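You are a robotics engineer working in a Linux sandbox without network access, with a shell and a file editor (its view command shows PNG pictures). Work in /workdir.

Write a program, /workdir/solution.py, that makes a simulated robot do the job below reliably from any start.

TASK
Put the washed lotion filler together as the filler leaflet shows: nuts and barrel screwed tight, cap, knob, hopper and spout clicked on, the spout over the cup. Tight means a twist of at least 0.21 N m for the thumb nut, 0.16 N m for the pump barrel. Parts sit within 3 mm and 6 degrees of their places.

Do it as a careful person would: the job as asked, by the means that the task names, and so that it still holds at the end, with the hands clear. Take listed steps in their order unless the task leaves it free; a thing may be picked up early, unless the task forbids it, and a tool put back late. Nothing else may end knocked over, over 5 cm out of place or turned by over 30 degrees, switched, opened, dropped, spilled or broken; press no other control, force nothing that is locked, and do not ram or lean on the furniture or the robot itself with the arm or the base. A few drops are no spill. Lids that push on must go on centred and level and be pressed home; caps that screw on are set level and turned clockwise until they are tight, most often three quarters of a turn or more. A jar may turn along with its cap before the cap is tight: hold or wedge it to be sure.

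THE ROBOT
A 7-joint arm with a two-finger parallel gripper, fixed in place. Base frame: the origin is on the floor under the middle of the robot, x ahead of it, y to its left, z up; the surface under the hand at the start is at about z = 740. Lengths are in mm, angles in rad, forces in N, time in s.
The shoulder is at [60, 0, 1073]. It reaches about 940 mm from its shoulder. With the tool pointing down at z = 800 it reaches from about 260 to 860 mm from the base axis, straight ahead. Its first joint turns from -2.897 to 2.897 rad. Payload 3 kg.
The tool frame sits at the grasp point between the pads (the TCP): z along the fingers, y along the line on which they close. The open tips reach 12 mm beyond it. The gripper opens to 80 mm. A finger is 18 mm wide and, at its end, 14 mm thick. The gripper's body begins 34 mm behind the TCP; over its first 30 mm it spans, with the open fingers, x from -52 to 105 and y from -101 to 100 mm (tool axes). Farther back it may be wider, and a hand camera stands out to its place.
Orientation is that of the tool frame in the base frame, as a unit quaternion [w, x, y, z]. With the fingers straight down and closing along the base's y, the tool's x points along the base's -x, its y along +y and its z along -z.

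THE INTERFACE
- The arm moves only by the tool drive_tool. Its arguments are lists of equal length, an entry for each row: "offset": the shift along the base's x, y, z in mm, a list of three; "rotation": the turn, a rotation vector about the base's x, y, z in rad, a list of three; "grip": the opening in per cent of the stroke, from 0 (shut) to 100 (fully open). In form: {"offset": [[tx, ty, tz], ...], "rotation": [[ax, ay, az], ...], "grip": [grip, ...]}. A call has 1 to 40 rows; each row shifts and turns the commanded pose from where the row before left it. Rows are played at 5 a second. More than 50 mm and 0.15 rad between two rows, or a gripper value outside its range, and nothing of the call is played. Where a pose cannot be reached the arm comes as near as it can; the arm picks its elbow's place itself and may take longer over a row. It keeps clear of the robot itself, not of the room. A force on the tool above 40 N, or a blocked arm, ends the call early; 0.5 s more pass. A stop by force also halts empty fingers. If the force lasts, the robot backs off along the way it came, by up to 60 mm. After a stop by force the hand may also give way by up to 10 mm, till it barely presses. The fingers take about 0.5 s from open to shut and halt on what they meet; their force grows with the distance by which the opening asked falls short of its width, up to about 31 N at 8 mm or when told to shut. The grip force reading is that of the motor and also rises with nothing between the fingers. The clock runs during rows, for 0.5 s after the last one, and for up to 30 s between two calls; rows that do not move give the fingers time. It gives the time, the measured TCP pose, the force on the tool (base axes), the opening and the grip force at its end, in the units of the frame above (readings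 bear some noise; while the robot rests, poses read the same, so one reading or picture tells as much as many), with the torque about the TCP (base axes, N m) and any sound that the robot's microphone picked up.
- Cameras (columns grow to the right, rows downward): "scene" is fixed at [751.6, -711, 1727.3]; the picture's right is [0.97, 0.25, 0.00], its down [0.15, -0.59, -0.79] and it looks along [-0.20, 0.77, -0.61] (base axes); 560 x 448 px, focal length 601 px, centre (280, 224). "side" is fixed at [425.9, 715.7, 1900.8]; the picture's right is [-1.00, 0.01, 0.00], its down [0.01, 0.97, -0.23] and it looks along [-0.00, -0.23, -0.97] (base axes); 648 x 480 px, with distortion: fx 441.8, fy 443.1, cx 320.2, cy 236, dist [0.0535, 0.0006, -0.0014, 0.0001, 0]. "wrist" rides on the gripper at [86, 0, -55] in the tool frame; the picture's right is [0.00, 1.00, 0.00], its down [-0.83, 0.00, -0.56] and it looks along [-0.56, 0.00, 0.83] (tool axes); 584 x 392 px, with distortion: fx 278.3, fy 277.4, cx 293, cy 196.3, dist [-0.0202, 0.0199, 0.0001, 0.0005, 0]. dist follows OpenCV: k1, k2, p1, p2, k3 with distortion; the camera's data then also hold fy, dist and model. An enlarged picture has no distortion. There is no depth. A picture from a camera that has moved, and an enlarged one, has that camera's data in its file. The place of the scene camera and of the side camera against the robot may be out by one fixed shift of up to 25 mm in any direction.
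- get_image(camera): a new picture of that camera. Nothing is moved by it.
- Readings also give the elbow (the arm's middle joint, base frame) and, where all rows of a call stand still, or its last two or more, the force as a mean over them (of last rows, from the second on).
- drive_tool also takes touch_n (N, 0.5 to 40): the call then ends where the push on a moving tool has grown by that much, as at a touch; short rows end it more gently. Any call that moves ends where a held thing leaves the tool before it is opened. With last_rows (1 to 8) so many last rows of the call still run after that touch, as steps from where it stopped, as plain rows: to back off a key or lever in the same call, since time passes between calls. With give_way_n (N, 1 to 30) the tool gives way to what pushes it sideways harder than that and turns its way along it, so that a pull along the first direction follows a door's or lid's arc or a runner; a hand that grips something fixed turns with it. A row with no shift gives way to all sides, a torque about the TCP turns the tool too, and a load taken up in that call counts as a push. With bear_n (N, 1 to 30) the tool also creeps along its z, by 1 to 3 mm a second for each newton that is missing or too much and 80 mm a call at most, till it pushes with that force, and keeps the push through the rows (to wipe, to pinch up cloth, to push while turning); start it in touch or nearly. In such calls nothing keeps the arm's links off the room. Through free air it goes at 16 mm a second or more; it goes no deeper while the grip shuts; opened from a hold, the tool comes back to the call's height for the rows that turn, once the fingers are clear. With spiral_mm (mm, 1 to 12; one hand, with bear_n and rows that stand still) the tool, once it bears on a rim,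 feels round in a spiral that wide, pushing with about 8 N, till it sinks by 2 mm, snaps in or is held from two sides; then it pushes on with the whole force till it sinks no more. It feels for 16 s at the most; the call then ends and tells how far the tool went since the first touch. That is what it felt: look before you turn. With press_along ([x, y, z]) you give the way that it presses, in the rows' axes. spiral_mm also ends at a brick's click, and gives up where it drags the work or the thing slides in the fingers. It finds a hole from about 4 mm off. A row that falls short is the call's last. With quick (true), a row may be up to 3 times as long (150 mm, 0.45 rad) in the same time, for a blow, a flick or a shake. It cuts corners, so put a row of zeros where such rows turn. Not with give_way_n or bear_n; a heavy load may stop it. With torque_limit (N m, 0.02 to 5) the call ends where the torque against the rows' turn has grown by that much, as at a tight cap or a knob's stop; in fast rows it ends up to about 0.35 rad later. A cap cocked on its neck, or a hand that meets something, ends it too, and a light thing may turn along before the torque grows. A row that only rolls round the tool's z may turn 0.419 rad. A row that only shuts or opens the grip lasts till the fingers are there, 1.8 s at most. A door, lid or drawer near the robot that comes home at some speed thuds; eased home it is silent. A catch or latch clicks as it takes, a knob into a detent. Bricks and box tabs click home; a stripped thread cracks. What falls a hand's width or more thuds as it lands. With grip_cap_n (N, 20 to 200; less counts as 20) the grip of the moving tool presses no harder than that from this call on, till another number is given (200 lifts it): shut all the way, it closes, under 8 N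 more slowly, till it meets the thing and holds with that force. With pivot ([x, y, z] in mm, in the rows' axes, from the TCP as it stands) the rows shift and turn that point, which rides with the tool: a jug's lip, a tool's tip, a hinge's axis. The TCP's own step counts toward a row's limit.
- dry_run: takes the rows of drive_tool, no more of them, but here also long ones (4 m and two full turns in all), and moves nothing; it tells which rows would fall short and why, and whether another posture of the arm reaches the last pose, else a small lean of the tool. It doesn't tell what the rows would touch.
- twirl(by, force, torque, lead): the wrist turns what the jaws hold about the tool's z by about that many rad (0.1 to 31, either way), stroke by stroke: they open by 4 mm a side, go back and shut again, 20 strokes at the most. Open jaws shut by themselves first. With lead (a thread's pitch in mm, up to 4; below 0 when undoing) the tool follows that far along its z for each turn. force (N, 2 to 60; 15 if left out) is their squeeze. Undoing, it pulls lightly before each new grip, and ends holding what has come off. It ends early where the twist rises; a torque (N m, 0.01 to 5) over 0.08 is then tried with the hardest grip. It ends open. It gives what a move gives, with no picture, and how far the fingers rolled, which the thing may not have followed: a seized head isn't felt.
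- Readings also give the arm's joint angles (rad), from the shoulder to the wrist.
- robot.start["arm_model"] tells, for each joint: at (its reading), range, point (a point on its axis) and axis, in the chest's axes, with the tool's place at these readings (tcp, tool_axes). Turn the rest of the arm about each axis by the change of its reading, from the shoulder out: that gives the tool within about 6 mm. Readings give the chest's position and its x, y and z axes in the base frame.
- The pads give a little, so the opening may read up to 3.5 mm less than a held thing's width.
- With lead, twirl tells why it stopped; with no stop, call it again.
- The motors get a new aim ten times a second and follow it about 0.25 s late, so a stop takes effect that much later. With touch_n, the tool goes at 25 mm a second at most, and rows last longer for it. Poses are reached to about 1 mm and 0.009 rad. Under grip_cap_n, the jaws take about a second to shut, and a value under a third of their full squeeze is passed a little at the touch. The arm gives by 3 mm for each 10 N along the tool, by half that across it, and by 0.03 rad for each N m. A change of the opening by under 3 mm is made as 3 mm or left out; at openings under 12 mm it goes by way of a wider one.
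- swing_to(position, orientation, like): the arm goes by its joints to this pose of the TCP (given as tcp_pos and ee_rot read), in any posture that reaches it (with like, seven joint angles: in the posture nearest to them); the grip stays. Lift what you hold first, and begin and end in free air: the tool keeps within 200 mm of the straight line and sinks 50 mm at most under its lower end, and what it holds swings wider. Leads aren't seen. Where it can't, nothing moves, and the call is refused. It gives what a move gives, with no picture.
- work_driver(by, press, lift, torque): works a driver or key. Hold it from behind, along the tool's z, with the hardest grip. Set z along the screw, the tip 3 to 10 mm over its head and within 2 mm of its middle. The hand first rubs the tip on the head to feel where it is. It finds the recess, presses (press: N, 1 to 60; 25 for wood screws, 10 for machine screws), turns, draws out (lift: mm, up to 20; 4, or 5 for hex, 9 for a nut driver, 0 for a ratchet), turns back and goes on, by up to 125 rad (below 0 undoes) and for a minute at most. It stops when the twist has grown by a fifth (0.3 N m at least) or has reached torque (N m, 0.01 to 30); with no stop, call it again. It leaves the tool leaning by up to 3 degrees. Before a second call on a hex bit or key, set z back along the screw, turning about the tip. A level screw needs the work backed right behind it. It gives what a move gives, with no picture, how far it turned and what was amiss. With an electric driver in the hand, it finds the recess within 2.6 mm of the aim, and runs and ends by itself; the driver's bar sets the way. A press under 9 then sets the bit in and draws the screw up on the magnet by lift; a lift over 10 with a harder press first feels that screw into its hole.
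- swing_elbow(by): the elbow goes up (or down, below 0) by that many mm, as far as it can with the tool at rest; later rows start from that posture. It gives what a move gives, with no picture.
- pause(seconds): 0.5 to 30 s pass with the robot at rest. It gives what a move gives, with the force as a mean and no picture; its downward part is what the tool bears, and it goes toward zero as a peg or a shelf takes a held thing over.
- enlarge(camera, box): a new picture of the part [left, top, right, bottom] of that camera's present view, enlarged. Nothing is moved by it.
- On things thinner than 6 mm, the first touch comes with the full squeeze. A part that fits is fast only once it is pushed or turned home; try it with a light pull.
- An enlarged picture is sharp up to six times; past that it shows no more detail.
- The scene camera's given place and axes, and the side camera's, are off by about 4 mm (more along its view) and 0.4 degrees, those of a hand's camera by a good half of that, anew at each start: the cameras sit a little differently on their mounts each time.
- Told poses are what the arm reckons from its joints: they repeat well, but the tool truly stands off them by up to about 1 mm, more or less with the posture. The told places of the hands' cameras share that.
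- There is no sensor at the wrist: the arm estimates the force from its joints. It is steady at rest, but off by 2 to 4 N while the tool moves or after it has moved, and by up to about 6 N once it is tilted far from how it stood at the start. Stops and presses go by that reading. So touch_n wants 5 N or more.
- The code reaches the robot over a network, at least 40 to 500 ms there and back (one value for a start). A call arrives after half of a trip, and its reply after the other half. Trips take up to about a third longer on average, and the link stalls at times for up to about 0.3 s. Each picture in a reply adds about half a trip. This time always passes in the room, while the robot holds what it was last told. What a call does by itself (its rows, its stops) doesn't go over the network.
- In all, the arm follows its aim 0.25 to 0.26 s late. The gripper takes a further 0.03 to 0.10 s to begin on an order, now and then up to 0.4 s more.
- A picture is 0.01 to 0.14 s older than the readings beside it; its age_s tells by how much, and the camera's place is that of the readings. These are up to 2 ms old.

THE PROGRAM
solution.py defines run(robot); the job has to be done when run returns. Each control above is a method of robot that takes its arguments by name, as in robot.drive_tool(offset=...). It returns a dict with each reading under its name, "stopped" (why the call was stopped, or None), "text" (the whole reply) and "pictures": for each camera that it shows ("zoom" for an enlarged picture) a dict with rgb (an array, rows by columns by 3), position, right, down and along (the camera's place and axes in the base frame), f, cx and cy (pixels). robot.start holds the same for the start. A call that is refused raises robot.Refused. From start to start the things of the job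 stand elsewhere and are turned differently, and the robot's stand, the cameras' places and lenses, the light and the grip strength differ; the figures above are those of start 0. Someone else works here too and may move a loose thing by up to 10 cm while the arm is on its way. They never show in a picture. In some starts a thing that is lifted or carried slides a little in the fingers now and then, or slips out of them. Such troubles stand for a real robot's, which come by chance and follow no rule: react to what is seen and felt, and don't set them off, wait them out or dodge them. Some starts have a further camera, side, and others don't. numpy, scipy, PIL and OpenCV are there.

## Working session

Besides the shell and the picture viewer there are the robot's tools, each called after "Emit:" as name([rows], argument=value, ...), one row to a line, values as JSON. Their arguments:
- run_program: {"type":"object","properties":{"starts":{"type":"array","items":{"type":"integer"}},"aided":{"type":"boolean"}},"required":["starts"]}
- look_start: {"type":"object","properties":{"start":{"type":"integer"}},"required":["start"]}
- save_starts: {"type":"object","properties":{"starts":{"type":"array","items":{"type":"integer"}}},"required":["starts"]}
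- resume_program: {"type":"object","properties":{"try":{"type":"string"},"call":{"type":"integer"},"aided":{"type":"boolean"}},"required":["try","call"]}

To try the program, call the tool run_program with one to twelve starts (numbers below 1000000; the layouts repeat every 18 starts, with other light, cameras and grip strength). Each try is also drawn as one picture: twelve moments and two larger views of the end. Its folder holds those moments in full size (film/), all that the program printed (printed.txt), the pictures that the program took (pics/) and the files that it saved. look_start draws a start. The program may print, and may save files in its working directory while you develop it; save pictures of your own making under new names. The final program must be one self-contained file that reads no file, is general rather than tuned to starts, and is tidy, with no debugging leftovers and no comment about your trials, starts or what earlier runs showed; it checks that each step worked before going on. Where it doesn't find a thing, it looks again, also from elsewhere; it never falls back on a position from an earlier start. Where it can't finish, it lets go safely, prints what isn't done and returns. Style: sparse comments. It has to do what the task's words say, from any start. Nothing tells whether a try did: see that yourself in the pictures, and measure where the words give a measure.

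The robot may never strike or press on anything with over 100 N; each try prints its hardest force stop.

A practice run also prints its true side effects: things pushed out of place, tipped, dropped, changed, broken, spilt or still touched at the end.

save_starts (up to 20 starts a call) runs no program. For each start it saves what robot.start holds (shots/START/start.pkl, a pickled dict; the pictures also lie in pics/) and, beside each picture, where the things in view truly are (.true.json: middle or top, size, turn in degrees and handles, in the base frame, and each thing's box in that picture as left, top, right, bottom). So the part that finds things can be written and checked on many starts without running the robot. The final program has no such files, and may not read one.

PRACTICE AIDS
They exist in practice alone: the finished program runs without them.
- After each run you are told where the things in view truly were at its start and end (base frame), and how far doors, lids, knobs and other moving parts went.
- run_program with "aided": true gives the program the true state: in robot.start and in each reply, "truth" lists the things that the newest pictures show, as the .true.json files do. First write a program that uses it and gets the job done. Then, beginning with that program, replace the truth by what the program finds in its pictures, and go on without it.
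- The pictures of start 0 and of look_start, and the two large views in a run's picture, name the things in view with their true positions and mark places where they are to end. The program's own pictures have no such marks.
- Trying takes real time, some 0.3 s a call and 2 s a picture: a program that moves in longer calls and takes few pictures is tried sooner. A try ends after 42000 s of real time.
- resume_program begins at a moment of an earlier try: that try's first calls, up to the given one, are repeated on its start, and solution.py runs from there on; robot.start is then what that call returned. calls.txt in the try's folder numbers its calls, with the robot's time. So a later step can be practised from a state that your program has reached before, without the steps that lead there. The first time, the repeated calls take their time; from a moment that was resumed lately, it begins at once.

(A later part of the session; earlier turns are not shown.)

```bash
cd /workdir; cat src/50_scene.py
```

```text
# ---------------------------------------------------------------- what is where

def kind_of(name):
    return name.split()[0]


def shape_of(name):
    return SHAPES[kind_of(name)]


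def facing(views, point):
    """The three views that have the point nearest to their middle."""
    return sorted(views, key=lambda view: np.linalg.norm(view.project(point) - view.size / 2))[:3]


def knurl_down(T, view):
    """The pose of a lying barrel, turned end for end if its grey knurl is not at the bottom."""
    front = bearing(apply(inv(T), view.camera[:3, 3]))
    side = np.array([19 * heading(front + a) for a in np.linspace(-0.7, 0.7, 7)])[:, None]
    ends = [sample(view.light, view.project(apply(T, side + EZ * np.linspace(h, h + 9, 7)[:, None]))) for h in (3, 83)]
    bottom, top = (np.median(end[..., 2] / end[..., 0]) for end in ends)
    return T @ pose(EZ * 95, FLIP) if top > bottom else T


def redness(T, views):
    """The share of a gasket at the pose T that looks red."""
    light = np.vstack([sample(view.light, view.project(apply(T, SHAPES["gasket"].skin))) for view in views])
    return np.mean(light[:, 0] > 1.6 * light[:, 1])


class Scene:
    """Where the parts are, on what those sit that are built in, and where those that are missed were last."""

    def __init__(self):
        self.places, self.built, self.last = {}, {}, {}
        self.fence = np.zeros((0, 3))

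    def others(self, *skip):
        return [(shape_of(name), T) for name, T in self.places.items() if name not in skip]

    def cloud(self, names):
        return np.vstack([np.zeros((0, 3))] + [apply(self.places[n], shape_of(n).skin) for n in names if n in self.places])

    @property
    def stack(self):
        return [name for name in STRIPS if name in self.built]

    def floor(self, points):
        """The height of the table, tray, base plate or stack under each point."""
        height = np.full(np.shape(points)[:-1], TABLE)
        tops = [("tray 1", (145, 160), TRAY), ("tray 2", (145, 160), TRAY), ("base", (125, 75), TABLE + PLATE)]
        for name, half, top in tops + [(name, (115, 25), TABLE + STRIPS[name][1]) for name in self.stack[-1:]]:
            if name in self.places:
                height = np.where(np.all(np.abs(apply(inv(self.places[name]), points)[..., :2]) < half, axis=-1), top, height)
        return height

    def build_in(self, name, seat, height):
        self.built[name], self.places[name] = (seat.target, shifted(seat.local, EZ * height)), seat.at(self, height)

    def move_base(self, T):
        self.places["base"] = T
        for name, (target, local) in self.built.items():
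            self.places[name] = self.places[target] @ local

    def follow_trays(self):
        """Keep the rack and the rails on their trays."""
        trays = [self.places.setdefault(name, self.last.get(name)) for name in FIXTURES[:2]]
        for name in FIXTURES[2:]:
            self.places[name] = min((turned(T, EZ * turn) for T in trays for turn in (0, np.pi)),
                                    key=lambda T: np.linalg.norm((T - self.places[name]) * [100, 100, 0, 1]))

    def follow_base(self, views):
        """Move the base and what is built on it if the views show that it was pushed; tells how well it fits."""
        old, whole = self.places["base"], Shape().add(SHAPES["base"], np.zeros(3))
        for name in self.stack:
            whole.add(SHAPES[name], np.array([0, ROW_Y, STRIPS[name][0]]))
        others, views = self.others("base", *self.stack, *FIXTURES), facing(views, old[:3, 3])
        score = judge(whole, old, views, others).score
        fit = max((fit_shape(whole, old, views, (5, 5, 0.3, 0, 0, 0.03), others, (*wide, 3, 1.5, 0.8, 0.5))
                   for wide in ((), (9, 5))), key=lambda fit: fit.score)
        log('  base', f'{score:.2f} -> {fit.score:.2f}', (inv(old) @ fit.T)[:3, 3], f'{np.degrees(bearing((inv(old) @ fit.T)[:3, 0])):.2f}')  #dev
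        if fit.score > max(score + 0.06, 0.6):
            self.move_base(fit.T)
        return max(score, fit.score)

    def locate(self, name, T, views, sag=0.3):
        """Fit a loose part: as resting on what is under it, unless it fits better propped up."""
        kind, shape = kind_of(name), shape_of(name)
        middle = apply(T, shape.balance)
        others = [(s, at) for s, at in self.others(name, "rails") if np.linalg.norm(at[:2, 3] - middle[:2]) < 300]
        views = [view for view in facing(views, middle) if view.inside(view.project(middle), -100)]
        reach = (5, 3, 1.5, 0.8, 0.5)
        if kind == "barrel" and abs(T[2, 2]) < 0.5 and views:
            T = knurl_down(T, views[0])
        if kind in ("base", "tray"):
            return fit_shape(shape, shifted(T, EZ * (TABLE - T[2, 3])), views, (5, 5, 0.3, 0, 0, 0.05), others, reach)
        if apply(T, shape.skin)[:, 2].min() > TABLE + PLATE + 8:
            return fit_shape(shape, T, views, (1.5, 1.5, 1.5, 0.05, 0.05, 0.1), others, reach, centre=T[:3, 3])
        floors = [self.floor(middle)] + [TRAY + 8] * (kind in ("gasket", "cover"))
        fits = [fit_shape(shape, shape.rested(T, floor), views, (5, 5, sag, 0, 0, 0.05), others, reach) for floor in floors]
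        best = max(fits, key=lambda fit: fit.score)
        starts = [T] + [turned(best.T, heading(a) * 0.3, middle) for a in np.arange(4) * np.pi / 2
                        if 0.35 < best.score < 0.8 and kind not in STRIPS]
        free = max((fit_shape(shape, at, views, (5, 5, 3, 0.15, 0.15, 0.05), others, reach, hop=4.0 * (at is T and best.score > 0.35))
                    for at in starts), key=lambda fit: fit.score)
        skin, overhang = apply(free.T, shape.skin), 12 if kind in STRIPS and free.score > best.score + 0.15 else 3.5
        return free if free.score > best.score + 0.04 and (self.floor(skin) - skin[:, 2]).max() < overhang else best

    def identify(self, name, T, views):
        """The best fit of a part about the middle that it has at T, whichever side is up."""
        kind, shape = kind_of(name), shape_of(name)
        middle, lowest = apply(T, shape.middle), apply(T, shape.skin)[:, 2].min()
        others = [(s, at) for s, at in self.others(name, "rails") if np.linalg.norm(at[:2, 3] - middle[:2]) < 200]
        starts = [T, propped(shape, T, views)] if kind in STRIPS else [T]
        for tip in (0,) if kind in STRIPS else (-3, 0, 3) if kind == "spout" else range(7):
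            for yaw in range(1 if SYMMETRY[kind] > 2 and tip % 6 == 0 else 12):
                at = turned(pose(middle - shape.middle), rotvec(rot(EZ * yaw * np.pi / 6) @ rot(EY * tip * np.pi / 6)), middle)
                starts.append(shifted(at, EZ * (lowest - apply(at, shape.skin)[:, 2].min())))
        rough = [fit_shape(shape, at, views, (6, 6, 4, 0.15, 0.15, 0.2), others, (8, 5, 3, 1.5)) for at in starts]
        rough = rough[:2] + sorted(rough[2:], key=lambda fit: -fit.score)[:4]
        fits = [self.locate(name, at, views, sag=1.5) for at in [T] + [fit.T for fit in rough]]
        log('   identify', *[f'{np.arccos(np.clip(fit.T[2, 2], -1, 1)):.2f}:{fit.score:.2f}' for fit in fits])  #dev
        for fit in fits:
            fit.score *= min(0.6 + fit.seen, 1) * (0.8 if kind in STRIPS and abs(fit.T[2, 0]) > 0.15 else 1)
            if kind == "gasket" and views:
                fit.score *= min(2.5 * redness(fit.T, views), 1)
        return max(fits, key=lambda fit: fit.score + (fit.T[2, 2] > 0.9) * (0.2 if fit.score > 0.8 else 0.04))

    def overlaps(self, name, T):
        """Whether a part at T would share its room with something that is already known."""
        shape = shape_of(name)
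        if kind_of(name) == "tray":
            return self.floor(T[:3, 3]) > TABLE
        if np.any(np.linalg.norm(self.fence - apply(T, shape.middle), axis=1) < 27):
            return True
        for other, at in self.places.items():
            if other not in FIXTURES and np.linalg.norm(at[:2, 3] - T[:2, 3]) < 250:
                for a, b, between in ((shape, shape_of(other), inv(at) @ T), (shape_of(other), shape, inv(T) @ at)):
                    if np.mean(b.distance(apply(between, a.middle + 0.75 * (a.skin[::3] - a.middle))) < 0) > 0.2:
                        return True
        return False

    def search(self, name, pictures, usual):
        """The scores and poses of the matches for a part among the known ones, the best first."""
        kind, shape, matches = kind_of(name), shape_of(name), [(0.0, None)]
        levels = [TRAY + 4 * (kind in STRIPS)] + [TABLE + STRIPS[top][1] for top in self.stack[-1:]]
        for pattern, level in itertools.product(patterns(kind, usual), [TABLE] if kind in ("base", "tray") else levels):
            peaks = []
            for T, tinted, promise in itertools.islice(pattern.peaks(pictures, level), 12):
                lift = (self.floor(apply(T, shape.balance)) - level) * (level > TABLE)
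                if abs(lift) < 12 and not self.overlaps(name, shifted(T, EZ * lift)):
                    peaks.append((shifted(T, EZ * max(lift, 0)), tinted, promise))
            for T, tinted, promise in peaks[:3]:
                if promise < 0.6 * matches[0][0]:
                    break
                fit = self.locate(name, T, [picture.view for picture in pictures])
                away = np.linalg.norm((T - self.last.get(name, T))[:2, 3])
                score = fit.score * min(tinted + 0.15, 1) * min(0.5 + fit.seen, 1) * np.interp(away, (200, 600), (1, 0.72))
                log('     try', name, show(fit.T), f'{fit.score:.2f} {tinted:.2f} {fit.seen:.2f}') if VERBOSE else 0  #dev
                if self.overlaps(name, fit.T):
                    score = min(score, 0.4 * (kind in STRIPS))
                matches = sorted(matches + [(score - 0.06 * (not usual), fit.T)], key=lambda match: -match[0])
        return matches

    def find(self, names, views):
        """Search the views for the named parts; tells for each the poses that are worth a closer look."""
        pictures, leads = [Features(view) for view in views], {}
        self.last.update({name: self.places.pop(name) for name in names if name in self.places})
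        for name in names:
            score, T = self.search(name, pictures, usual=True)[0]
            if score > 0.7:
                self.places[name], leads[name] = T, [T]
        for name in [name for name in names if name not in leads]:
            matches = sorted(self.search(name, pictures, True) + self.search(name, pictures, False), key=lambda match: -match[0])
            leads[name] = [T for score, T in matches if score > 0.3]
            if matches[0][0] > 0.5:
                self.places[name] = matches[0][1]
            log('  doubtful', name, *[f'{score:.2f} {show(T)} |' for score, T in matches[:3] if T is not None])  #dev
        return leads

    def furnish(self):
        """Add what is fixed to the trays, and a fence before the things that stand behind them."""
        trays = [self.places[name] for name in FIXTURES[:2]]
        strips = self.cloud(STRIPS).mean(axis=0)
        trays.sort(key=lambda T: np.linalg.norm(T[:3, 3] - strips))
        middle, along = (trays[0][:3, 3] + trays[1][:3, 3]) / 2, unit((trays[1][:3, 3] - trays[0][:3, 3]) * [1, 1, 0])
        out = np.cross(EZ, along) * np.sign(np.cross(EZ, along) @ middle)
        self.places["rails"] = trays[0]
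        self.places["rack"] = turned(trays[1], EZ * np.pi * (trays[1][:3, 1] @ out < 0))
        boards = [(s, 270 + 0.3 * h, h) for s in range(-700, 701, 20) for h in range(0, 340, 20)]
        basket = itertools.product(range(0, 221, 20), range(180, 281, 20), (30, 50, 70))
        cloth = itertools.product(range(-180, 0, 20), range(220, 281, 20), (20, 40))
        self.fence = middle + np.array([*boards, *basket, *cloth]) @ [along, out, EZ]

    def visible(self, points, eye, skip):
        """The share of the points that an eye sees past the other parts."""
        hidden = np.zeros(len(points), bool)
        for shape, T in self.others(*skip, *FIXTURES):
            if np.linalg.norm(T[:2, 3] - points[0, :2]) < 260:
                hidden |= shape.hides(apply(inv(T), points), apply(inv(T), eye))
        return 1 - hidden.mean()

    def free_spots(self, name, radius):
        """Up to three places on the trays, within easy reach, where a part can be put down."""
        spots = np.array([apply(self.places[tray], [x, y, 5]) for tray in FIXTURES[:2]
                          for x in range(-105, 106, 15) for y in range(-120, 121, 15)])
        points = self.cloud(other for other in self.places if other != name)
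        clear, open_air = (cKDTree(p[:, :2]).query(spots[:, :2])[0] for p in (points, points[points[:, 2] > TRAY + 35]))
        merit = 3 * np.minimum(clear, radius + 15) + 0.5 * np.minimum(open_air, 220)
        merit -= 0.5 * np.maximum(np.abs(np.linalg.norm(spots[:, :2], axis=1) - 580) - 70, 0)
        chosen = []
        for k in np.argsort(-merit):
            if len(chosen) < 3 and clear[k] > radius + 3 and all(np.linalg.norm(spots[k] - spot) > 90 for spot in chosen):
                chosen.append(spots[k])
        return chosen

    def way_out(self, name):
        """The level direction in which a strip gets clear of what stands beside it."""
        T, points = self.places[name], np.vstack([self.cloud(other for other in self.places if other != name), self.fence])
        points = points[points[:, 2] > T[2, 3] + 3] * [1, 1, 0] + EZ * (T[2, 3] + 2)
        return max((heading(bearing(T[:3, 0]) + k * np.pi / 4) for k in range(8)), key=lambda way: sum(
            min(shape_of(name).distance(apply(inv(T), points - way * d)).min(), ROOMY) for d in (10, 20, 30, 40)))
```

```bash
cd /workdir; cat src/60_plan.py
```

```text
# ---------------------------------------------------------------- room to move

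ROOMY = 25.0


class Boxes:
    def __init__(self, rows):
        low, high = (np.array([row[k] for row in rows], float) for k in (0, 1))
        middle, half = (low + high) / 2, (high - low) / 2
        axes = rot([EY * (row[2] if len(row) > 2 else 0.0) for row in rows]).swapaxes(1, 2)
        signs = np.array(list(itertools.product((-1, 1), repeat=3)))
        self.corners = (middle[:, None] + (signs * half[:, None]) @ axes).reshape(-1, 3)
        self.low, self.high = self.corners.min(axis=0)[:, None] - ROOMY, self.corners.max(axis=0)[:, None] + ROOMY
        self.axes, self.middle, self.half = axes, axes @ middle[..., None], half[..., None]

    def distance(self, points, T=np.eye(4)):
        """The least distance of the points from the boxes laid at the pose T, up to ROOMY."""
        local = T[:3, :3].T @ points.T - (T[:3, 3] @ T[:3, :3])[:, None]
        local = local[:, np.all((local > self.low) & (local < self.high), axis=0)]
        d = np.abs(self.axes @ local - self.middle) - self.half
        return float((np.sqrt((np.maximum(d, 0) ** 2).sum(axis=1)) + np.minimum(d.max(axis=1), 0)).min(initial=ROOMY))


HAND_BOXES = Boxes(HAND)


def least(values, need):
    """The least of the values, or minus infinity as soon as one is less than is needed."""
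    lowest = ROOMY
    for value in values:
        if value < need:
            return -np.inf
        lowest = min(lowest, value)
    return lowest


@functools.lru_cache(None)
def finger_boxes(opening, solid=False):
    """Both fingers at an opening; if solid, with the gap between them filled."""
    rows = [((a[0], 0 if solid else a[1] + opening / 2, a[2]), (b[0], b[1] + opening / 2, b[2])) for a, b in FINGER]
    return Boxes(rows + [((a[0], -b[1], a[2]), (b[0], -a[1], b[2])) for a, b in rows])


# ---------------------------------------------------------------- holds

TOP_LEANS = (0, -0.2, 0.2, -0.33, 0.33, -0.46, 0.46, -0.6, 0.6)
SIDE_LEANS = (0.72, 0.82, 0.95, 1.1, 1.3, 1.57, 1.85, 2.2, 2.4, 2.65)
# For holds from the top: the width between the pads, and the heights of the grasp point, the best first.
TOP = {"block": (50, 22, 28), "valve": (12, 32.5), "gasket": (50, 9, 12.3), "cover": (28.2, 24.8), "nut": (29.4, 15, 19.5),
       "barrel": (38, 86, 95), "piston": (10, 128), "cap": (45, 18, 21), "collar": (24, 18), "knob": (32, 21, 25.5),
       "cup": (52, 22, 25), "hopper": (58, 102, 110), "lid": (18, 28)}
# The same for holds from the side, and for those by a rim.
SIDE = {"valve": (12, 21), "nut": (29.4, 11, 8), "barrel": (38, 62, 45, 78, 28), "piston": (10, 40, 70), "cap": (45, 9, 6, 12),
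        "collar": (24, 8, 5, 11), "knob": (32, 17.5, 14), "cup": (52, 11, 7, 15), "hopper": (58, 70, 88, 54), "lid": (18, 22),
        "spout": (24, 19)}
RIM = {"valve": (22.6, 4.5), "lid": (59, 8.5)}
TUBE = pose(EZ * 62.1, rot(EX * np.pi / 2))
# How much wider than a part the fingers may open beside it, and the merit of that.
PLAY = ((12, 1.0), (7, 0.7), (4.5, 0.4))


class Hold:
    """The tool's pose in a part's frame, the width between the pads there, and the openings to come and go with."""

    def __init__(self, T, width, openings, merit):
        self.T, self.width, self.openings, self.merit = T, width, openings, merit
        self.can_press = np.linalg.norm(T[:2, 3]) < 15


class Grasp:
    """A hold as it is taken at one place: with the part's turn about its axis, and with one opening."""

    def __init__(self, hold, spin, opening):
        self.hold, self.spin, self.opening = hold, spin, opening


def fitting(kind, width, tools, merit):
    """Holds at those of the tool poses that the hand can take without meeting the part itself."""
    found = []
    for T in tools:
        skin = apply(inv(T), SHAPES[kind].skin)
        swept = np.vstack([skin + EZ * back for back in range(0, 61, 12)])
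        openings = [(width + play, share) for play, share in PLAY if finger_boxes(width + play).distance(swept) > 1.5]
        if openings and HAND_BOXES.distance(swept) > 3 and finger_boxes(width).distance(skin) > -1.5:
            found.append(Hold(T, width, openings, merit))
    return found


def top_holds(kind, along=0.0, merit=1.0):
    width, *heights = (50, 13) if kind == "cover" and along else TOP[kind]
    found = []
    for rank, height in enumerate(heights):
        tools = [pose([along, 0, height - 12 + 12 * np.cos(lean) + 9 * abs(np.sin(lean))], fingers_down(spin, lean))
                 for lean in TOP_LEANS for spin in ((0, np.pi) if kind == "cover" else (0,))]
        found += fitting(kind, width, tools, merit * (0.3 if kind == "gasket" else 0.6) ** rank)
    return found


def from_side(height, back, spins, leans):
    """Tool poses at a round bar along z, the camera on either side."""
    return [backed(pose(EZ * height, fingers_down(spin + turn, side * lean)), back)
            for spin in spins for lean in leans for side, turn in ((1, 0), (-1, np.pi))]


@functools.lru_cache(None)
def holds(kind):
    """All the ways to hold a part, but for turns that leave it looking the same; straight from the top first."""
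    found = top_holds(kind) if kind in TOP else []
    for along in {"block": (-18, 18), "gasket": (-25, 25, -45, 45, -65, 65, -90, 90)}.get(kind, ()):
        found += top_holds(kind, along, 0.65 - abs(along) / 200)
    spins = 0.1 + np.r_[np.arange(12) * np.pi / 6, -0.2, np.pi - 0.2] if kind == "spout" else (0,)
    for table, merit in ((SIDE, 0.9), (RIM, 0.5)):
        width, *heights = table.get(kind, (0,))
        for rank, height in enumerate(heights):
            for back, share in ((6, 1.0), (8, 0.6)) if width < 35 else ((0, 1.0), (6, 0.7)):
                found += fitting(kind, width, from_side(height, back, spins, SIDE_LEANS), (merit - 0.1 * rank) * share)
    for along, merit in ((20, 0.5), (32, 0.5), (50, 0.4)) if kind == "spout" else ():
        above = from_side(along, -3, -np.pi / 2 + np.array([0, -0.3, 0.3]), np.pi / 2 + np.r_[TOP_LEANS, -0.8, 0.8])
        flat = from_side(along, 7, (0, np.pi), np.pi / 2 + np.array([-0.4, -0.1, 0.2]))
        found += fitting(kind, 9, TUBE @ np.array(above), merit) + fitting(kind, 9, TUBE @ np.array(flat), 0.6 * merit)
    return found


def spins_of(kind, T):
    """The turns about its own axis that leave a part looking the same; the first has its y level."""
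    count = SYMMETRY[kind]
    first = np.arctan2(T[2, 1], T[2, 0]) if count > 2 else 0.0
    return np.array([pose(R=rot(EZ * (first + 2 * np.pi * k / count))) for k in range(count)])


def ease(tools):
    """From 1 for fingers straight down to 0 for poses that put the hand into the table."""
    tilt = np.arccos(np.clip(-tools[..., 2, 2], -1, 1))
    lowest = (tools[..., 2, :3] @ HAND_BOXES.corners.T).min(axis=-1) + tools[..., 2, 3]
    return (1 - 0.45 * tilt) * (1 - 0.6 * np.abs(tools[..., 2, 1])) * (tilt < 1.4) * (lowest > TABLE + 6)


class Site:
    """A place where a part is taken or left.

    The part enters it at the height rise and is let go at the height rest: once it touches, or else
    in the air if it is to fall. The pose is in the frame of the target, if there is one. Where the
    part is to be pressed on, it is best held near its axis. If need be, the fingers may brush what
    lies beside a part that is taken. Where the part topples, the plan ends at the cost still to go.
    """

    def __init__(self, local, target=None, rise=10.0, rest=0.0, fall=False, press=False, brush=False, to_go=np.inf):
        self.local, self.target, self.rise, self.rest = local, target, rise, rest
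        self.fall, self.press, self.brush, self.to_go = fall, press, brush, to_go

    def at(self, scene, height=0.0):
        return shifted(scene.places[self.target] @ self.local if self.target else self.local, EZ * height)


class Planner:
    """Chooses holds and ways that have room."""

    def __init__(self, arm, scene):
        self.arm, self.chain, self.scene = arm, arm.chain, scene
        self.shunned = []

    def points(self, skip, near):
        """Points on everything but the named parts, and those of them that the hand can meet at the given places."""
        points = np.vstack([self.scene.cloud(name for name in self.scene.places if name not in skip), self.scene.fence])
        return points, points[np.all((points > near.min(axis=0) - 220) & (points < near.max(axis=0) + 220), axis=1)]

    def hand_room(self, tool, close, known, load=None):
        """The clearance of the hand and its load; it counts threefold from what is known exactly."""
        room = min(HAND_BOXES.distance(close, tool), 3 * HAND_BOXES.distance(known, tool),
                   apply(tool, HAND_BOXES.corners)[:, 2].min() - TRAY)
        if load is not None:
            shape, T = load[0], tool @ load[1]
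            inner = apply(inv(T), np.vstack([close, known]))
            inner = inner[np.all(np.abs(inner - shape.middle) < np.ptp(shape.skin, axis=0) / 2 + ROOMY, axis=1)]
            room = min(room, shape.distance(inner).min() if len(inner) else ROOMY, apply(T, shape.skin)[:, 2].min() - TRAY)
        return room

    def finger_room(self, tool, points, fingers):
        tips = apply(tool, fingers.corners)
        return min(fingers.distance(points, tool), 3 * (tips[:, 2] - self.scene.floor(tips)).min())

    def arm_room(self, joints, points):
        """The clearance of the wrist and forearm in each posture."""
        room = np.full(len(joints), ROOMY)
        for starts, ends, radius in self.chain.links(joints):
            lowest = np.minimum(starts[:, 2], ends[:, 2]) - radius - 4
            room = np.minimum(room, lowest - TRAY - 4)
            tall = points[points[:, 2] > lowest.min(initial=9999) - ROOMY].T
            for k, (a, b) in enumerate(zip(starts, ends) if tall.size else ()):
                d = tall - a[:, None]
                d -= np.outer(b - a, np.clip((b - a) @ d / max((b - a) @ (b - a), 1e-6), 0, 1))
                room[k] = min(room[k], np.sqrt((d * d).sum(axis=0).min()) - radius - 4)
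        return room

    def rate(self, tools, openings, skip=(), target=None, rises=(), backs=(), watch=None, load=None, brush=False, need=3,
             widths=None):
        """The merit of each tool pose with the poses above and behind it that lead there (0 if it won't do), and its opening.

        Each pose has a list of openings to choose from, with their merits, and may have a width that the fingers shut to.
        """
        tools = np.array(tools)
        merit, opened = ease(tools) * (self.chain.stretch(tools) < 720), np.zeros(len(tools))
        points, close = self.points((*skip, target), tools[:, :3, 3])
        known, ways, rooms = self.scene.cloud([target]), {}, {}
        around = np.vstack([close, known])
        around = around[np.all((around > tools[:, :3, 3].min(axis=0) - 150) & (around < tools[:, :3, 3].max(axis=0) + 150), axis=1)]
        for k in np.flatnonzero(merit):
            way = [tools[k]] + [shifted(tools[k], EZ * d) for d in rises] + [backed(tools[k], d) for d in backs]
            rooms[k] = least((self.hand_room(tool, close, known, load) for tool in way), need)
            best = 0.0
            for opening, share in openings[k] if rooms[k] > 0 else ():
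                if share > best:
                    room = least((self.finger_room(tool, around, finger_boxes(round(opening))) for tool in way), -2 if brush else 0.8)
                    share *= np.interp(room, (-2.1, -2, 0.7, 0.8, 4), (0, 0.03, 0.12, 0.36, 1))
                    best, opened[k] = max((best, opened[k]), (share, opening))
            merit[k] *= best
            if best:
                ways[k] = np.array(way)
            if best and widths:
                merit[k] *= np.interp(finger_boxes(round(widths[k])).distance(around, tools[k]), (-2, 0), (0.03, 1))
        if not ways:
            return merit, opened
        joints, reach = self.chain.solve(np.concatenate(list(ways.values())))
        for (k, way), q, slack in zip(ways.items(), np.split(joints, len(ways)), reach.reshape(len(ways), -1).min(axis=1)):
            room = min(rooms[k], self.arm_room(q, np.vstack([points, known])).min()) if slack > 0 else 0
            merit[k] *= (room >= 3) * min(room / 15, 1) * min(0.3 + 2 * slack, 1) * (1 - 0.02 * abs(q[0, 6]))
            if watch is not None and merit[k]:
                merit[k] *= 0.3 + 0.7 * self.scene.visible(watch, (way[-1] @ self.arm.mount)[:3, 3], skip)
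            for bad in self.shunned:
                between = inv(bad) @ way
                if np.linalg.norm(between[:, :3, 3], axis=1).min() < 15 and np.linalg.norm(rotvec(between[0, :3, :3])) < 0.35:
                    merit[k] *= 0.4
        return merit, opened

    def merits(self, tools, opening, *args, **options):
        return self.rate(tools, [[(opening, 1.0)]] * len(tools), *args, **options)[0] if tools else np.zeros(0)

    def regrade(self, name, grasp):
        """The merit of a grasp on a part as it now lies."""
        tool = self.scene.places[name] @ grasp.spin @ grasp.hold.T
        return self.merits([tool], grasp.opening, [name], backs=(25,), brush=True, widths=[grasp.hold.width])[0]

    def grade(self, name, site, options):
        """The merit and the best grasp for each of the holds at a site."""
        T = site.at(self.scene, site.rest)
        spins = spins_of(kind_of(name), T)
        merit, opened = (a.reshape(len(options), -1) for a in self.rate(
            np.concatenate([T @ spins @ hold.T for hold in options]), [hold.openings for hold in options for _ in spins],
            [name], site.target, (site.rise - site.rest + 20,), (25, 50, 75), apply(T, shape_of(name).edges[::5, :3]),
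            brush=site.brush, widths=[hold.width for hold in options for _ in spins]))
        merit[[site.press and not hold.can_press for hold in options]] *= 0.3
        return merit.max(axis=1), [Grasp(hold, spins[k], row[k]) for hold, k, row in zip(options, merit.argmax(axis=1), opened)]

    def stopovers(self, name, seat):
        """Sites where a part can be left for a new hold; a fallen one may be left at a tilt to topple towards upright."""
        kind, shape, now, sites = kind_of(name), shape_of(name), tilt_of(self.scene.places[name]), []

        def spread(T, **options):
            radius = np.linalg.norm(apply(T, shape.skin)[:, :2], axis=1).max() + 10 * bool(options)
            return [Site(pose(spot, rot(EZ * k * np.pi / 6)) @ T, **options)
                    for spot in self.scene.free_spots(name, radius) for k in range(1 if abs(T[2, 2]) > 0.99 else 12)]

        for pattern in () if kind in STRIPS else patterns(kind, True) + patterns(kind, False):
            tilt = tilt_of(pattern.rest)
            if tilt < max(2.6, now + 0.3) and (tilt > 0.3 or kind != "spout"):
                sites += spread(pattern.rest)
        for tilt in (0.35, 0.55, 0.7, 0.95, 1.65, 1.85) if seat and kind not in STRIPS and len(patterns(kind, True)) == 1 else ():
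            T = turned(pose(-shape.middle), EY * tilt, np.zeros(3))
            after = tilt_of(shape.rested(T, 0.0))
            if after < now - 0.7:
                T = shifted(T, -EZ * apply(T, shape.skin)[:, 2].min())
                sites += spread(T, rest=4.0, fall=True, to_go=8 + 12 * after + 10 * abs(tilt - after))
        if kind == "spout" and seat:
            sites += [Site(turned(seat.local, EZ * k * np.pi / 6), seat.target, seat.rise, seat.rest + 2, fall=True)
                      for k in range(-1, 8)]
        return sites

    def next_move(self, name, seat):
        """The next move of a part towards its seat, or without a seat to any free place, and the merit of the whole way.

        The cheapest chain of sites is taken with hopeful merits, which are checked until all on it are true ones.
        """
        kind, options = kind_of(name), holds(kind_of(name))
        skin = self.scene.cloud([name])
        here = shifted(self.scene.places[name], EZ * np.clip((self.scene.floor(skin) - skin[:, 2]).max(), 0, 1))
        elsewhere = [site for site in self.stopovers(name, seat)
                     if np.abs(apply(site.at(self.scene), SHAPES[kind].skin) - skin).max() > 10]
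        sites = [Site(here, rise=15.0, brush=True)] + [seat] * bool(seat) + elsewhere
        to_go = np.array([0.0 if site is seat else site.to_go if seat or not k else 3 - 3 * site.local[2, 2]
                          for k, site in enumerate(sites)])
        tools, worth = np.array([hold.T for hold in options]), np.array([hold.merit for hold in options])
        places = [site.at(self.scene, site.rest) for site in sites]
        merit = np.array([ease(T @ spins_of(kind, T)[:, None] @ tools).max(axis=0) for T in places])
        merit[1:] *= 0.75
        links, grasps = np.array([(worth * row * merit).max(axis=1) for row in merit]), {}
        while True:
            cost = np.where(to_go[:, None] < np.inf, np.inf, 4 + 1 / np.maximum(links, 1e-9))
            totals = [to_go]
            for _ in range(4):
                totals.append(np.minimum((cost + totals[-1]).min(axis=1), totals[-1]))
            if totals[-1][0] > 250:
                log('plan', name, 'merit 0.00 seat None')  #dev
                return 0.0, None
            chain = [0]
            for total in totals[-2::-1]:
                if len(chain) == 1 or to_go[chain[-1]] == np.inf:
                    chain.append(int(np.argmin(cost[chain[-1]] + total)))
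            legs = [(a, b, np.argsort(-worth * merit[a] * merit[b], kind="stable")) for a, b in zip(chain, chain[1:])]
            unsure = [(site, order) for a, b, order in legs for site in (a, b) if (site, order[0]) not in grasps]
            if not unsure:
                break
            site, order = min(unsure, key=lambda pair: pair[0])
            batch = [k for k in order[:12] if (site, k) not in grasps][:4 if SYMMETRY[kind] > 2 else 12]
            merit[site, batch], found = self.grade(name, sites[site], [options[k] for k in batch])
            grasps.update(zip(((site, k) for k in batch), found))
            links[site] = links[:, site] = (worth * merit[site] * merit).max(axis=1)
        goal, k = chain[1], legs[0][2][0]
        log('plan', name, f'merit {1 / (totals[-1][0] - 4):.2f}', 'seat' if sites[goal] is seat else f'via {sites[goal].target} ' + show(places[goal]), (options[k].T[:3, 3], round(float(np.arccos(-options[k].T[2, 2])), 2), [float(grasps[s, k].opening - options[k].width) for s in (0, goal)], [round(float(links[a, b]), 2) for a, b, _ in legs]))  #dev
        return 1 / (totals[-1][0] - 4), (grasps[0, k], sites[goal], grasps[goal, k])

    def obstacles(self, name, site, movable):
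        """The fewest of the movable parts that keep the hand from a good hold on a part at a site."""
        T, options = site.at(self.scene, site.rest), holds(kind_of(name))
        spins = spins_of(kind_of(name), T)
        tools = np.concatenate([T @ spins @ hold.T for hold in options])
        chosen = np.argsort(-ease(tools) * np.repeat([hold.merit for hold in options], len(spins)))[:120]
        openings = [options[k // len(spins)].openings for k in chosen]
        near = [other for other in movable if other != name and np.linalg.norm(self.scene.places[other][:2, 3] - T[:2, 3]) < 260]
        free, *singly = (self.rate(tools[chosen], openings, {name, *near} - {kept}, site.target, backs=(25, 50, 75))[0]
                         for kept in [None] + near)
        blocks = np.reshape(singly, (len(near), len(chosen))) < 0.45 * free
        return list(itertools.compress(near, blocks[:, np.argmax(free * 0.3 ** blocks.sum(axis=0))]))

    def route(self, goal, opening, load):
        """The lowest way to the goal that has room, in three legs: up, across and down."""
        chain, start, fingers = self.chain, self.arm.tool, finger_boxes(round(opening), True)
        first, last = chain.angles(start, self.arm.joints), chain.angles(goal, chain.solve(goal[None])[0][0])
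        a, b = start[:3, 3], goal[:3, 3]
        span = np.linalg.norm((b - a)[:2])
        t = np.linspace(0, 1, int(max(span / 15, np.abs(last - first).max() / 0.1)) + 3)[:, None]
        bulge = np.abs(np.sin(np.pi * t)) ** 0.6
        line = (a + t * (b - a)) * [1, 1, 0]
        radius = np.linalg.norm(line, axis=1, keepdims=True)
        stretch = max(700, chain.stretch(start), chain.stretch(goal))
        points, _ = self.points((), line)

        def clear(way, need):
            rooms = (min(self.hand_room(tool, points, points[:0], load), self.finger_room(tool, points, fingers)) for tool in way)
            return least(rooms, need) > 0

        lowest = max(min(a[2], b[2]), TABLE + 165 if load is None and span > 60 else 0)
        for height in np.arange(lowest, max(lowest + 1, 1200), 20):
            tops = np.maximum([a[2], b[2]], height)
            up, down = (np.array([shifted(T, EZ * d) for d in np.linspace(0, top - T[2, 3], int((top - T[2, 3]) / 20 + 1.95))])
                        for T, top in zip((start, goal), tops))
            up, down = chain.draw_in(up, stretch), chain.draw_in(down, stretch)
            aside = [tool for leg in (up, down) for tool in leg if np.linalg.norm(tool[:2, 3] - leg[0, :2, 3]) > 3]
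            for upright, pull in ((0, 0), (0, 40), (1, 0), (1, 50), (1, 120)) if clear(aside, 3) else ():
                way = np.tile(np.eye(4), (len(t), 1, 1))
                way[:, :3, 3] = unit(line) * np.maximum(radius - pull * bulge, min(radius[0], radius[-1], 430))
                way[:, 2, 3] = np.linspace(*tops, len(t))
                angles = first + t * (last - first)
                azimuth = chain.azimuth(way)[:, None]
                angles[:, :1] += azimuth - azimuth[0] - t * (azimuth[-1] - azimuth[0])
                angles[:, 1:] *= 1 - upright * bulge
                way[:, :3, :3] = Rotation.from_euler("ZYX", angles).as_matrix() @ FLIP
                joints, reach = chain.solve(chain.draw_in(way, stretch))
                if reach[1:].min() > -0.06 and np.abs(np.diff(joints, axis=0)).max() < 0.45:
                    if clear(way, 17) and self.arm_room(joints, points).min() > 17:
                        return up[1:], way[1:], down[-2::-1]
                    break
        raise Failed("there is no way with room")
```

```bash
cd /workdir; cat src/40_arm.py; cat /tmp/t.py; cat dev/build.py; cat dev/sub.py
```

```text
# ---------------------------------------------------------------- the arm

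FLIP = np.diag([-1.0, 1.0, -1.0])


def camera_pose(picture):
    axes = np.array([picture["right"], picture["down"], picture["along"]], float).T
    return pose(picture["position"], Rotation.from_matrix(axes).as_matrix())


class Chain:
    """The arm's kinematics, for many poses at once."""

    def __init__(self, start):
        model = start["arm_model"]
        chest = pose(start["chest position"], np.array(start["chest axes"], float).T)
        self.at, self.range = np.array(model["at"]), np.array(model["range"])
        self.point = apply(chest, model["point"])
        self.axis = unit(model["axis"]) @ chest[:3, :3].T
        self.tool = chest @ pose(model["tcp"], Rotation.from_matrix(np.array(model["tool_axes"]).T).as_matrix())

    def forward(self, q):
        """Tool poses, and a point and the direction of each joint's axis."""
        R, p = np.tile(np.eye(3), (len(q), 1, 1)), np.zeros((len(q), 3))
        points, axes = [], []
        for k in range(7):
            points.append(R @ self.point[k] + p)
            axes.append(R @ self.axis[k])
            R = R @ rot((q[:, k:k + 1] - self.at[k]) * self.axis[k])
            p = points[-1] - R @ self.point[k]
        T = np.tile(np.eye(4), (len(q), 1, 1))
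        T[:, :3, :3], T[:, :3, 3] = R, p
        return T @ self.tool, np.stack(points, 1), np.stack(axes, 1)

    def azimuth(self, T):
        return np.arctan2(T[..., 1, 3] - self.point[0, 1], T[..., 0, 3] - self.point[0, 0])

    def stretch(self, tools):
        """How far the wrist is from the shoulder, at the least."""
        axis = tools[..., :3, 2]
        back = self.point[0] - tools[..., :3, 3] + 207 * axis
        return np.hypot(np.sum(back * axis, axis=-1), np.linalg.norm(np.cross(back, axis), axis=-1) - 88)

    def draw_in(self, tools, stretch):
        """Shift the tool poses towards the robot until the arm is stretched no further than that."""
        for _ in range(4):
            tools[:, :3, 3] -= unit(tools[:, :3, 3] * [1, 1, 0]) * np.maximum(self.stretch(tools) - stretch, 0)[:, None]
        return tools

    def solve(self, goals):
        """Joint angles with the elbow up, and how far each posture is from its limits (< 0: no reach)."""
        azimuth = self.azimuth(goals)
        middle = self.range[6].mean()
        q = np.tile([0, 0.5, 0, 1.8, 0, 0.85, 0], (len(goals), 1))
        q[:, 0] = azimuth
        q[:, 6] = middle + wrap(azimuth - np.arctan2(-goals[:, 0, 1], goals[:, 1, 1]) - middle)
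        low, high = self.range.T + [[0, 0, 0, 0.4, 0, 0, -1], [0, 0, 0, 0, 0, 0, 1]]
        for step in range(30):
            T, points, axes = self.forward(q)
            miss = np.c_[(goals[:, :3, 3] - T[:, :3, 3]) / 400, rotvec(goals[:, :3, :3] @ T[:, :3, :3].swapaxes(1, 2))]
            J = np.concatenate([np.cross(axes, T[:, None, :3, 3] - points) / 400, axes], 2).swapaxes(1, 2)
            back = J.swapaxes(1, 2) @ np.linalg.inv(J @ J.swapaxes(1, 2) + (3e-3 if step < 20 else 2e-4) * np.eye(6))
            wish = np.zeros_like(q)
            if step < 20:
                wish[:, 2], wish[:, 4] = -0.3 * q[:, 2], -0.06 * q[:, 4]
            dq = wish + (back @ (miss - (J @ wish[..., None])[..., 0])[..., None])[..., 0]
            dq /= np.maximum(np.abs(dq).max(axis=1, keepdims=True) / 0.3, 1)
            q = np.clip(q + dq, low, high)
        room = np.minimum(q - self.range[:, 0], self.range[:, 1] - q)
        room[:, 3] = np.minimum(room[:, 3], q[:, 3] - 0.62)
        return q, np.where(np.linalg.norm(miss, axis=1) < 0.006, room.min(axis=1), -1.0)

    def links(self, q):
        """The wrist and forearm as capsules: two ends and a radius."""
        _, points, axes = self.forward(q)
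        wrist, side, fore = points[:, 5], axes[:, 5], axes[:, 4]
        neck = points[:, 6] + axes[:, 6] * np.sum((wrist - points[:, 6]) * axes[:, 6], axis=1, keepdims=True)
        return [(wrist - 8 * side, wrist + 80 * side, 57), (wrist, neck, 54), (wrist, wrist - 384 * fore, 60),
                (wrist + 80 * side, wrist + 45 * side - 200 * fore, 50)]

    def angles(self, T, q):
        """Yaw, pitch and roll of the tool, the yaw unwound as the wrist joint is."""
        a = Rotation.from_matrix(T[:3, :3] @ FLIP).as_euler("ZYX")
        near = self.azimuth(T) - q[6]
        a[0] = near + wrap(a[0] - near)
        return a


class Arm:
    def __init__(self, robot):
        self.robot, self.reading = robot, robot.start
        self.chain = Chain(robot.start)
        picture = robot.start["pictures"]["wrist"]
        self.told = inv(pose(robot.start["tcp_pos"], self.chain.tool[:3, :3])) @ camera_pose(picture)
        self.mount = self.told.copy()
        self.lens = View(picture, None, self.mount, 0.0)
        self.asked = min(float(self.reading["opening"]), 80.0)
        self.bias = np.zeros(3)
        self.aim = self.tool
        self.snaps = self.pops = 0

    @property
    def tool(self):
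        w, x, y, z = self.reading["ee_rot"]
        return pose(self.bias + self.reading["tcp_pos"], Rotation.from_quat([x, y, z, w]).as_matrix())

    @property
    def joints(self):
        return np.array(self.reading["joint angles"], float)

    @property
    def opening(self):
        return float(self.reading["opening"])

    @property
    def force(self):
        return np.array(self.reading.get("mean force", self.reading["ft_force"]), float)

    @property
    def clicks(self):
        """How many parts were heard to snap on and not to pop off again."""
        return self.snaps - self.pops

    @property
    def astray(self):
        """How far the wrist and the forearm are from where the usual posture has them."""
        links = self.chain.links(np.array([self.joints, self.chain.solve(self.tool[None])[0][0]]))
        return max(np.linalg.norm(ends[0] - ends[1]) for ends in links[3][:2])

    def call(self, name, **arguments):
        try:
            self.reading = getattr(self.robot, name)(**arguments)
        except self.robot.Refused as why:
            raise Failed(f"the robot refused {name}: {why}")
        heard = str(self.reading.get("heard"))
        self.snaps, self.pops = self.snaps + heard.count("snap"), self.pops + heard.count("pop")
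        if name != "drive_tool":
            self.aim = self.tool
        return self.reading["stopped"] or ("out of reach" if "out of reach" in self.reading["text"] else None)

    def rows(self, shifts, turns=None, rest=0, **options):
        """Play rows of shifts and turns, then rest rows; tells why it stopped early, if it did."""
        shifts = np.reshape(np.asarray(shifts, float), (-1, 3))
        turns = np.zeros_like(shifts) if turns is None else np.asarray(turns, float)
        padded = [np.vstack([part, np.zeros((rest, 3))]) for part in (shifts, turns)]
        for k in range(0, len(padded[0]), 40):
            offset, rotation = (part[k:k + 40].tolist() for part in padded)
            stopped = self.call("drive_tool", offset=offset, rotation=rotation, grip=[self.asked / 0.8] * len(offset), **options)
            if stopped:
                break
        self.reckon(shifts, turns, stopped)
        return stopped

    def reckon(self, shifts, turns, stopped):
        """Keep track of the commanded pose, from which the tool strays by its dead band and its give."""
        tool = self.tool
        if not stopped:
            for shift, turn in zip(shifts, turns):
                self.aim = shifted(turned(self.aim, turn), shift)
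        elif "measured one" in stopped or "reach" in stopped or np.abs(turns).sum() > 1e-6 or not shifts.any():
            self.aim = tool
        else:
            way = unit(shifts.sum(axis=0))
            self.aim = shifted(self.aim, way * ((tool[:3, 3] - self.aim[:3, 3]) @ way))
        log('   lag', self.miss(self.aim)[0], self.miss(self.aim)[1] * 1000, 'after', shifts[-1:], turns[-1:] * 1000) if LAG else 0  #dev

    def follow(self, path, speed=200.0, rest=1, **options):
        """Move through tool poses, starting and ending gently."""
        poses = np.array([self.aim] + list(path))
        turn = rotvec(poses[1:, :3, :3] @ poses[:-1, :3, :3].swapaxes(1, 2))
        shift = np.diff(poses[:, :3, 3], axis=0)
        cost = np.maximum(np.linalg.norm(shift, axis=1) / (speed / 5), np.linalg.norm(turn, axis=1) / 0.13) + 1e-6
        total = np.r_[0, np.cumsum(cost)]
        pace = np.ones(int(np.ceil(total[-1])) + 1 if total[-1] > 0.3 else 1)
        pace[[0, -1]] = 0.5
        marks = np.r_[0, np.cumsum(pace)] / pace.sum() * total[-1]
        k = np.clip(np.searchsorted(total, marks) - 1, 0, len(cost) - 1)
        share = ((marks - total[k]) / cost[k])[:, None]
        places, axes = poses[k, :3, 3] + share * shift[k], rot(share * turn[k]) @ poses[k, :3, :3]
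        return self.rows(np.diff(places, axis=0), rotvec(axes[1:] @ axes[:-1].swapaxes(1, 2)), rest, **options)

    def miss(self, goal):
        tool = self.tool
        return goal[:3, 3] - tool[:3, 3], rotvec(goal[:3, :3] @ tool[:3, :3].T)

    def trim(self, goal, way=-EZ, idle=EZ):
        """Arrive along way and about the axis idle, so that the dead band leaves little error across them."""
        for _ in range(3):
            near = shifted(turned(goal, idle * 0.027), -way * 4)
            shift, turn = near[:3, 3] - self.aim[:3, 3], rotvec(near[:3, :3] @ self.aim[:3, :3].T)
            n = int(max(np.linalg.norm(shift) / 15, np.linalg.norm(turn) / 0.08)) + 1
            self.rows([shift / n] * n + [way * 2] * 2, [turn / n] * n + [idle * -0.0135] * 2, rest=1)
            shift, turn = self.miss(goal)
            shift, turn = shift - way * (shift @ way), turn - idle * (turn @ idle)
            log('  trim', shift, turn * 1000)  #dev
            if np.linalg.norm(shift) < 0.55 and np.linalg.norm(turn) < 0.005:
                break
            self.aim = shifted(turned(self.aim, -0.5 * turn), -0.5 * shift)

    def lower(self, distance, touch, way=-EZ, step=5.0):
        """Go straight on; tells whether something was touched."""
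        n = int(np.ceil(distance / step))
        return n > 0 and bool(self.rows([way * distance / n] * n, touch_n=touch))

    def unload(self):
        """Take the commanded pose back to the tool, so that it presses on nothing."""
        self.rows([-self.miss(self.aim)[0] / 2] * 2, rest=2)

    def grip(self, width):
        self.asked = float(np.clip(width, 0, 80))
        self.rows([], rest=4)

    def preview(self, tool):
        """The geometry of the view that the wrist camera would have at a tool pose."""
        view = copy.copy(self.lens)
        view.tool, view.mount, view.opening = tool, self.mount, self.opening
        return view

    def picture(self, points=None, box=None):
        """An enlarged wrist picture that holds the given points. Its camera data also true up the tool's place."""
        if box is None:
            frame = self.lens.size
            pixels = np.clip(self.preview(self.tool).project(points), 0, frame)
            low, high = pixels.min(axis=0), pixels.max(axis=0)
            size = frame * np.clip(((high - low + 12) / frame).max(), 0.17, 1.0)
            low = np.clip((low + high - size) / 2, 0, frame - size)
            box = np.r_[low, low + size]
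        picture = self.robot.enlarge(camera="wrist", box=[int(b) for b in box])["pictures"]["zoom"]
        view = View(picture, camera_pose(picture) @ inv(self.told), self.mount, self.opening)
        keep_view(view, picture)  #dev
        drift = view.tool[:3, 3] - self.tool[:3, 3]
        self.bias, self.aim = self.bias + drift, shifted(self.aim, drift)
        return view
exec(open('/workdir/dev/diag.py').read())
shape=SHAPES['spout']; print([(a.round(),b.round()) for a,b,*r in shape.limbs][:4])
tube=Shape().ring(np.array([0,-75,36.]),4.5); tube.limbs=[l for l in shape.limbs if l[0][1]<-5]
import re
out=[]
for d in sorted(glob.glob('/workdir/runs/0[45][79]_*')):
    run=d.split('/')[-1]
    try: arm,sc,pl=frommark(run,'spout')[:3]
    except Exception: continue
    calls={int(re.match(r'\[(\d+)',l).group(1)) for l in open(d+'/log.txt') if 'confirm spout' in l}
    for c in sorted(calls):
        f=[f for f in fits(run) if f[1]=='spout' and f[3] and f[3][-1][0]==c][-1]; views=[getview(run,*v) for v in f[3]]; o=[(shape_of(n),sc.places[n]) for n in sc.built]
        j=[judge(tube,turned(f[2],EZ*a),views,o) for a in (0,.3,-.3,.8,-.8)]
        out.append(f'{run[-3:]}:{c} {j[0].score:.2f}/{j[0].seen:.1f} ({max(x.score for x in j[1:]):.2f})')
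print('; '.join(out))
run='057_start148'; arm,sc,pl=frommark(run,'spout')[:3]; F=[f for f in fits(run) if f[1]=='spout']
for c,c0 in ((632,625),(644,642),(699,697)):
    T=[f for f in F if f[3][-1][0]==c0][-1][2]; f=[f for f in F if f[3][-1][0]==c][-1]; views=[getview(run,*v) for v in f[3]]
    free=fit_shape(shape,T,views,(5,5,3,.15,.15,.05),sc.others('spout','rails'),(5,3,1.5,.8,.5),hop=4.); skin=apply(free.T,shape.skin); d=sc.floor(skin)-skin[:,2]; k=d.argmax()
    print(c,show(free.T),round(free.score,2),d.max().round(1),(d>3.5).sum(),shape.skin[k].round(),[apply(inv(sc.places[t]),skin[k]).round(1) for t in FIXTURES[:2]])
sheet(run,[625,632,644,699],cols=2)
"""python3 dev/build.py final | devfile [run=FOLDER step=NAME once=1 stop=NAME]"""
import sys,glob,pickle,base64,zlib,os,re
os.chdir('/workdir')
opt=dict(a.split('=',1) for a in sys.argv[2:])
src=[open(f).read() for f in sorted(glob.glob('src/*.py'))]
text='\n\n'.join(s.rstrip('\n')+'\n' for s in src)
if sys.argv[1]=='final':
    text=''.join(l for l in text.splitlines(True) if not l.rstrip().endswith('#dev'))
else:
    state=None
    if 'run' in opt:
        state=pickle.load(open(f'runs/{opt["run"]}/marks.pkl','rb'))[opt['step']]
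        print('resume try',opt['run'],'call',pickle.loads(zlib.decompress(state))['call'])
    text+='\n\nSTATE=%r\n'%(base64.b64encode(state) if state else None)
    text+=open('dev/harness.py').read()+f'\nONCE={int(opt.get("once",0))}; STOP={opt.get("stop")!r}; LATE={int(opt.get("late",0))}\n'+open(f'dev/{sys.argv[1]}.py').read()
open('solution.py','w').write(text)
compile(text,'solution.py','exec'); print(len(text.splitlines()),'lines')
def sub(f, a, b, n=1):
    f='/workdir/src/'+f if not f.startswith('/') else f
    s=open(f).read()
    assert s.count(a)==n, (f, a, s.count(a))
    open(f,'w').write(s.replace(a,b))
```

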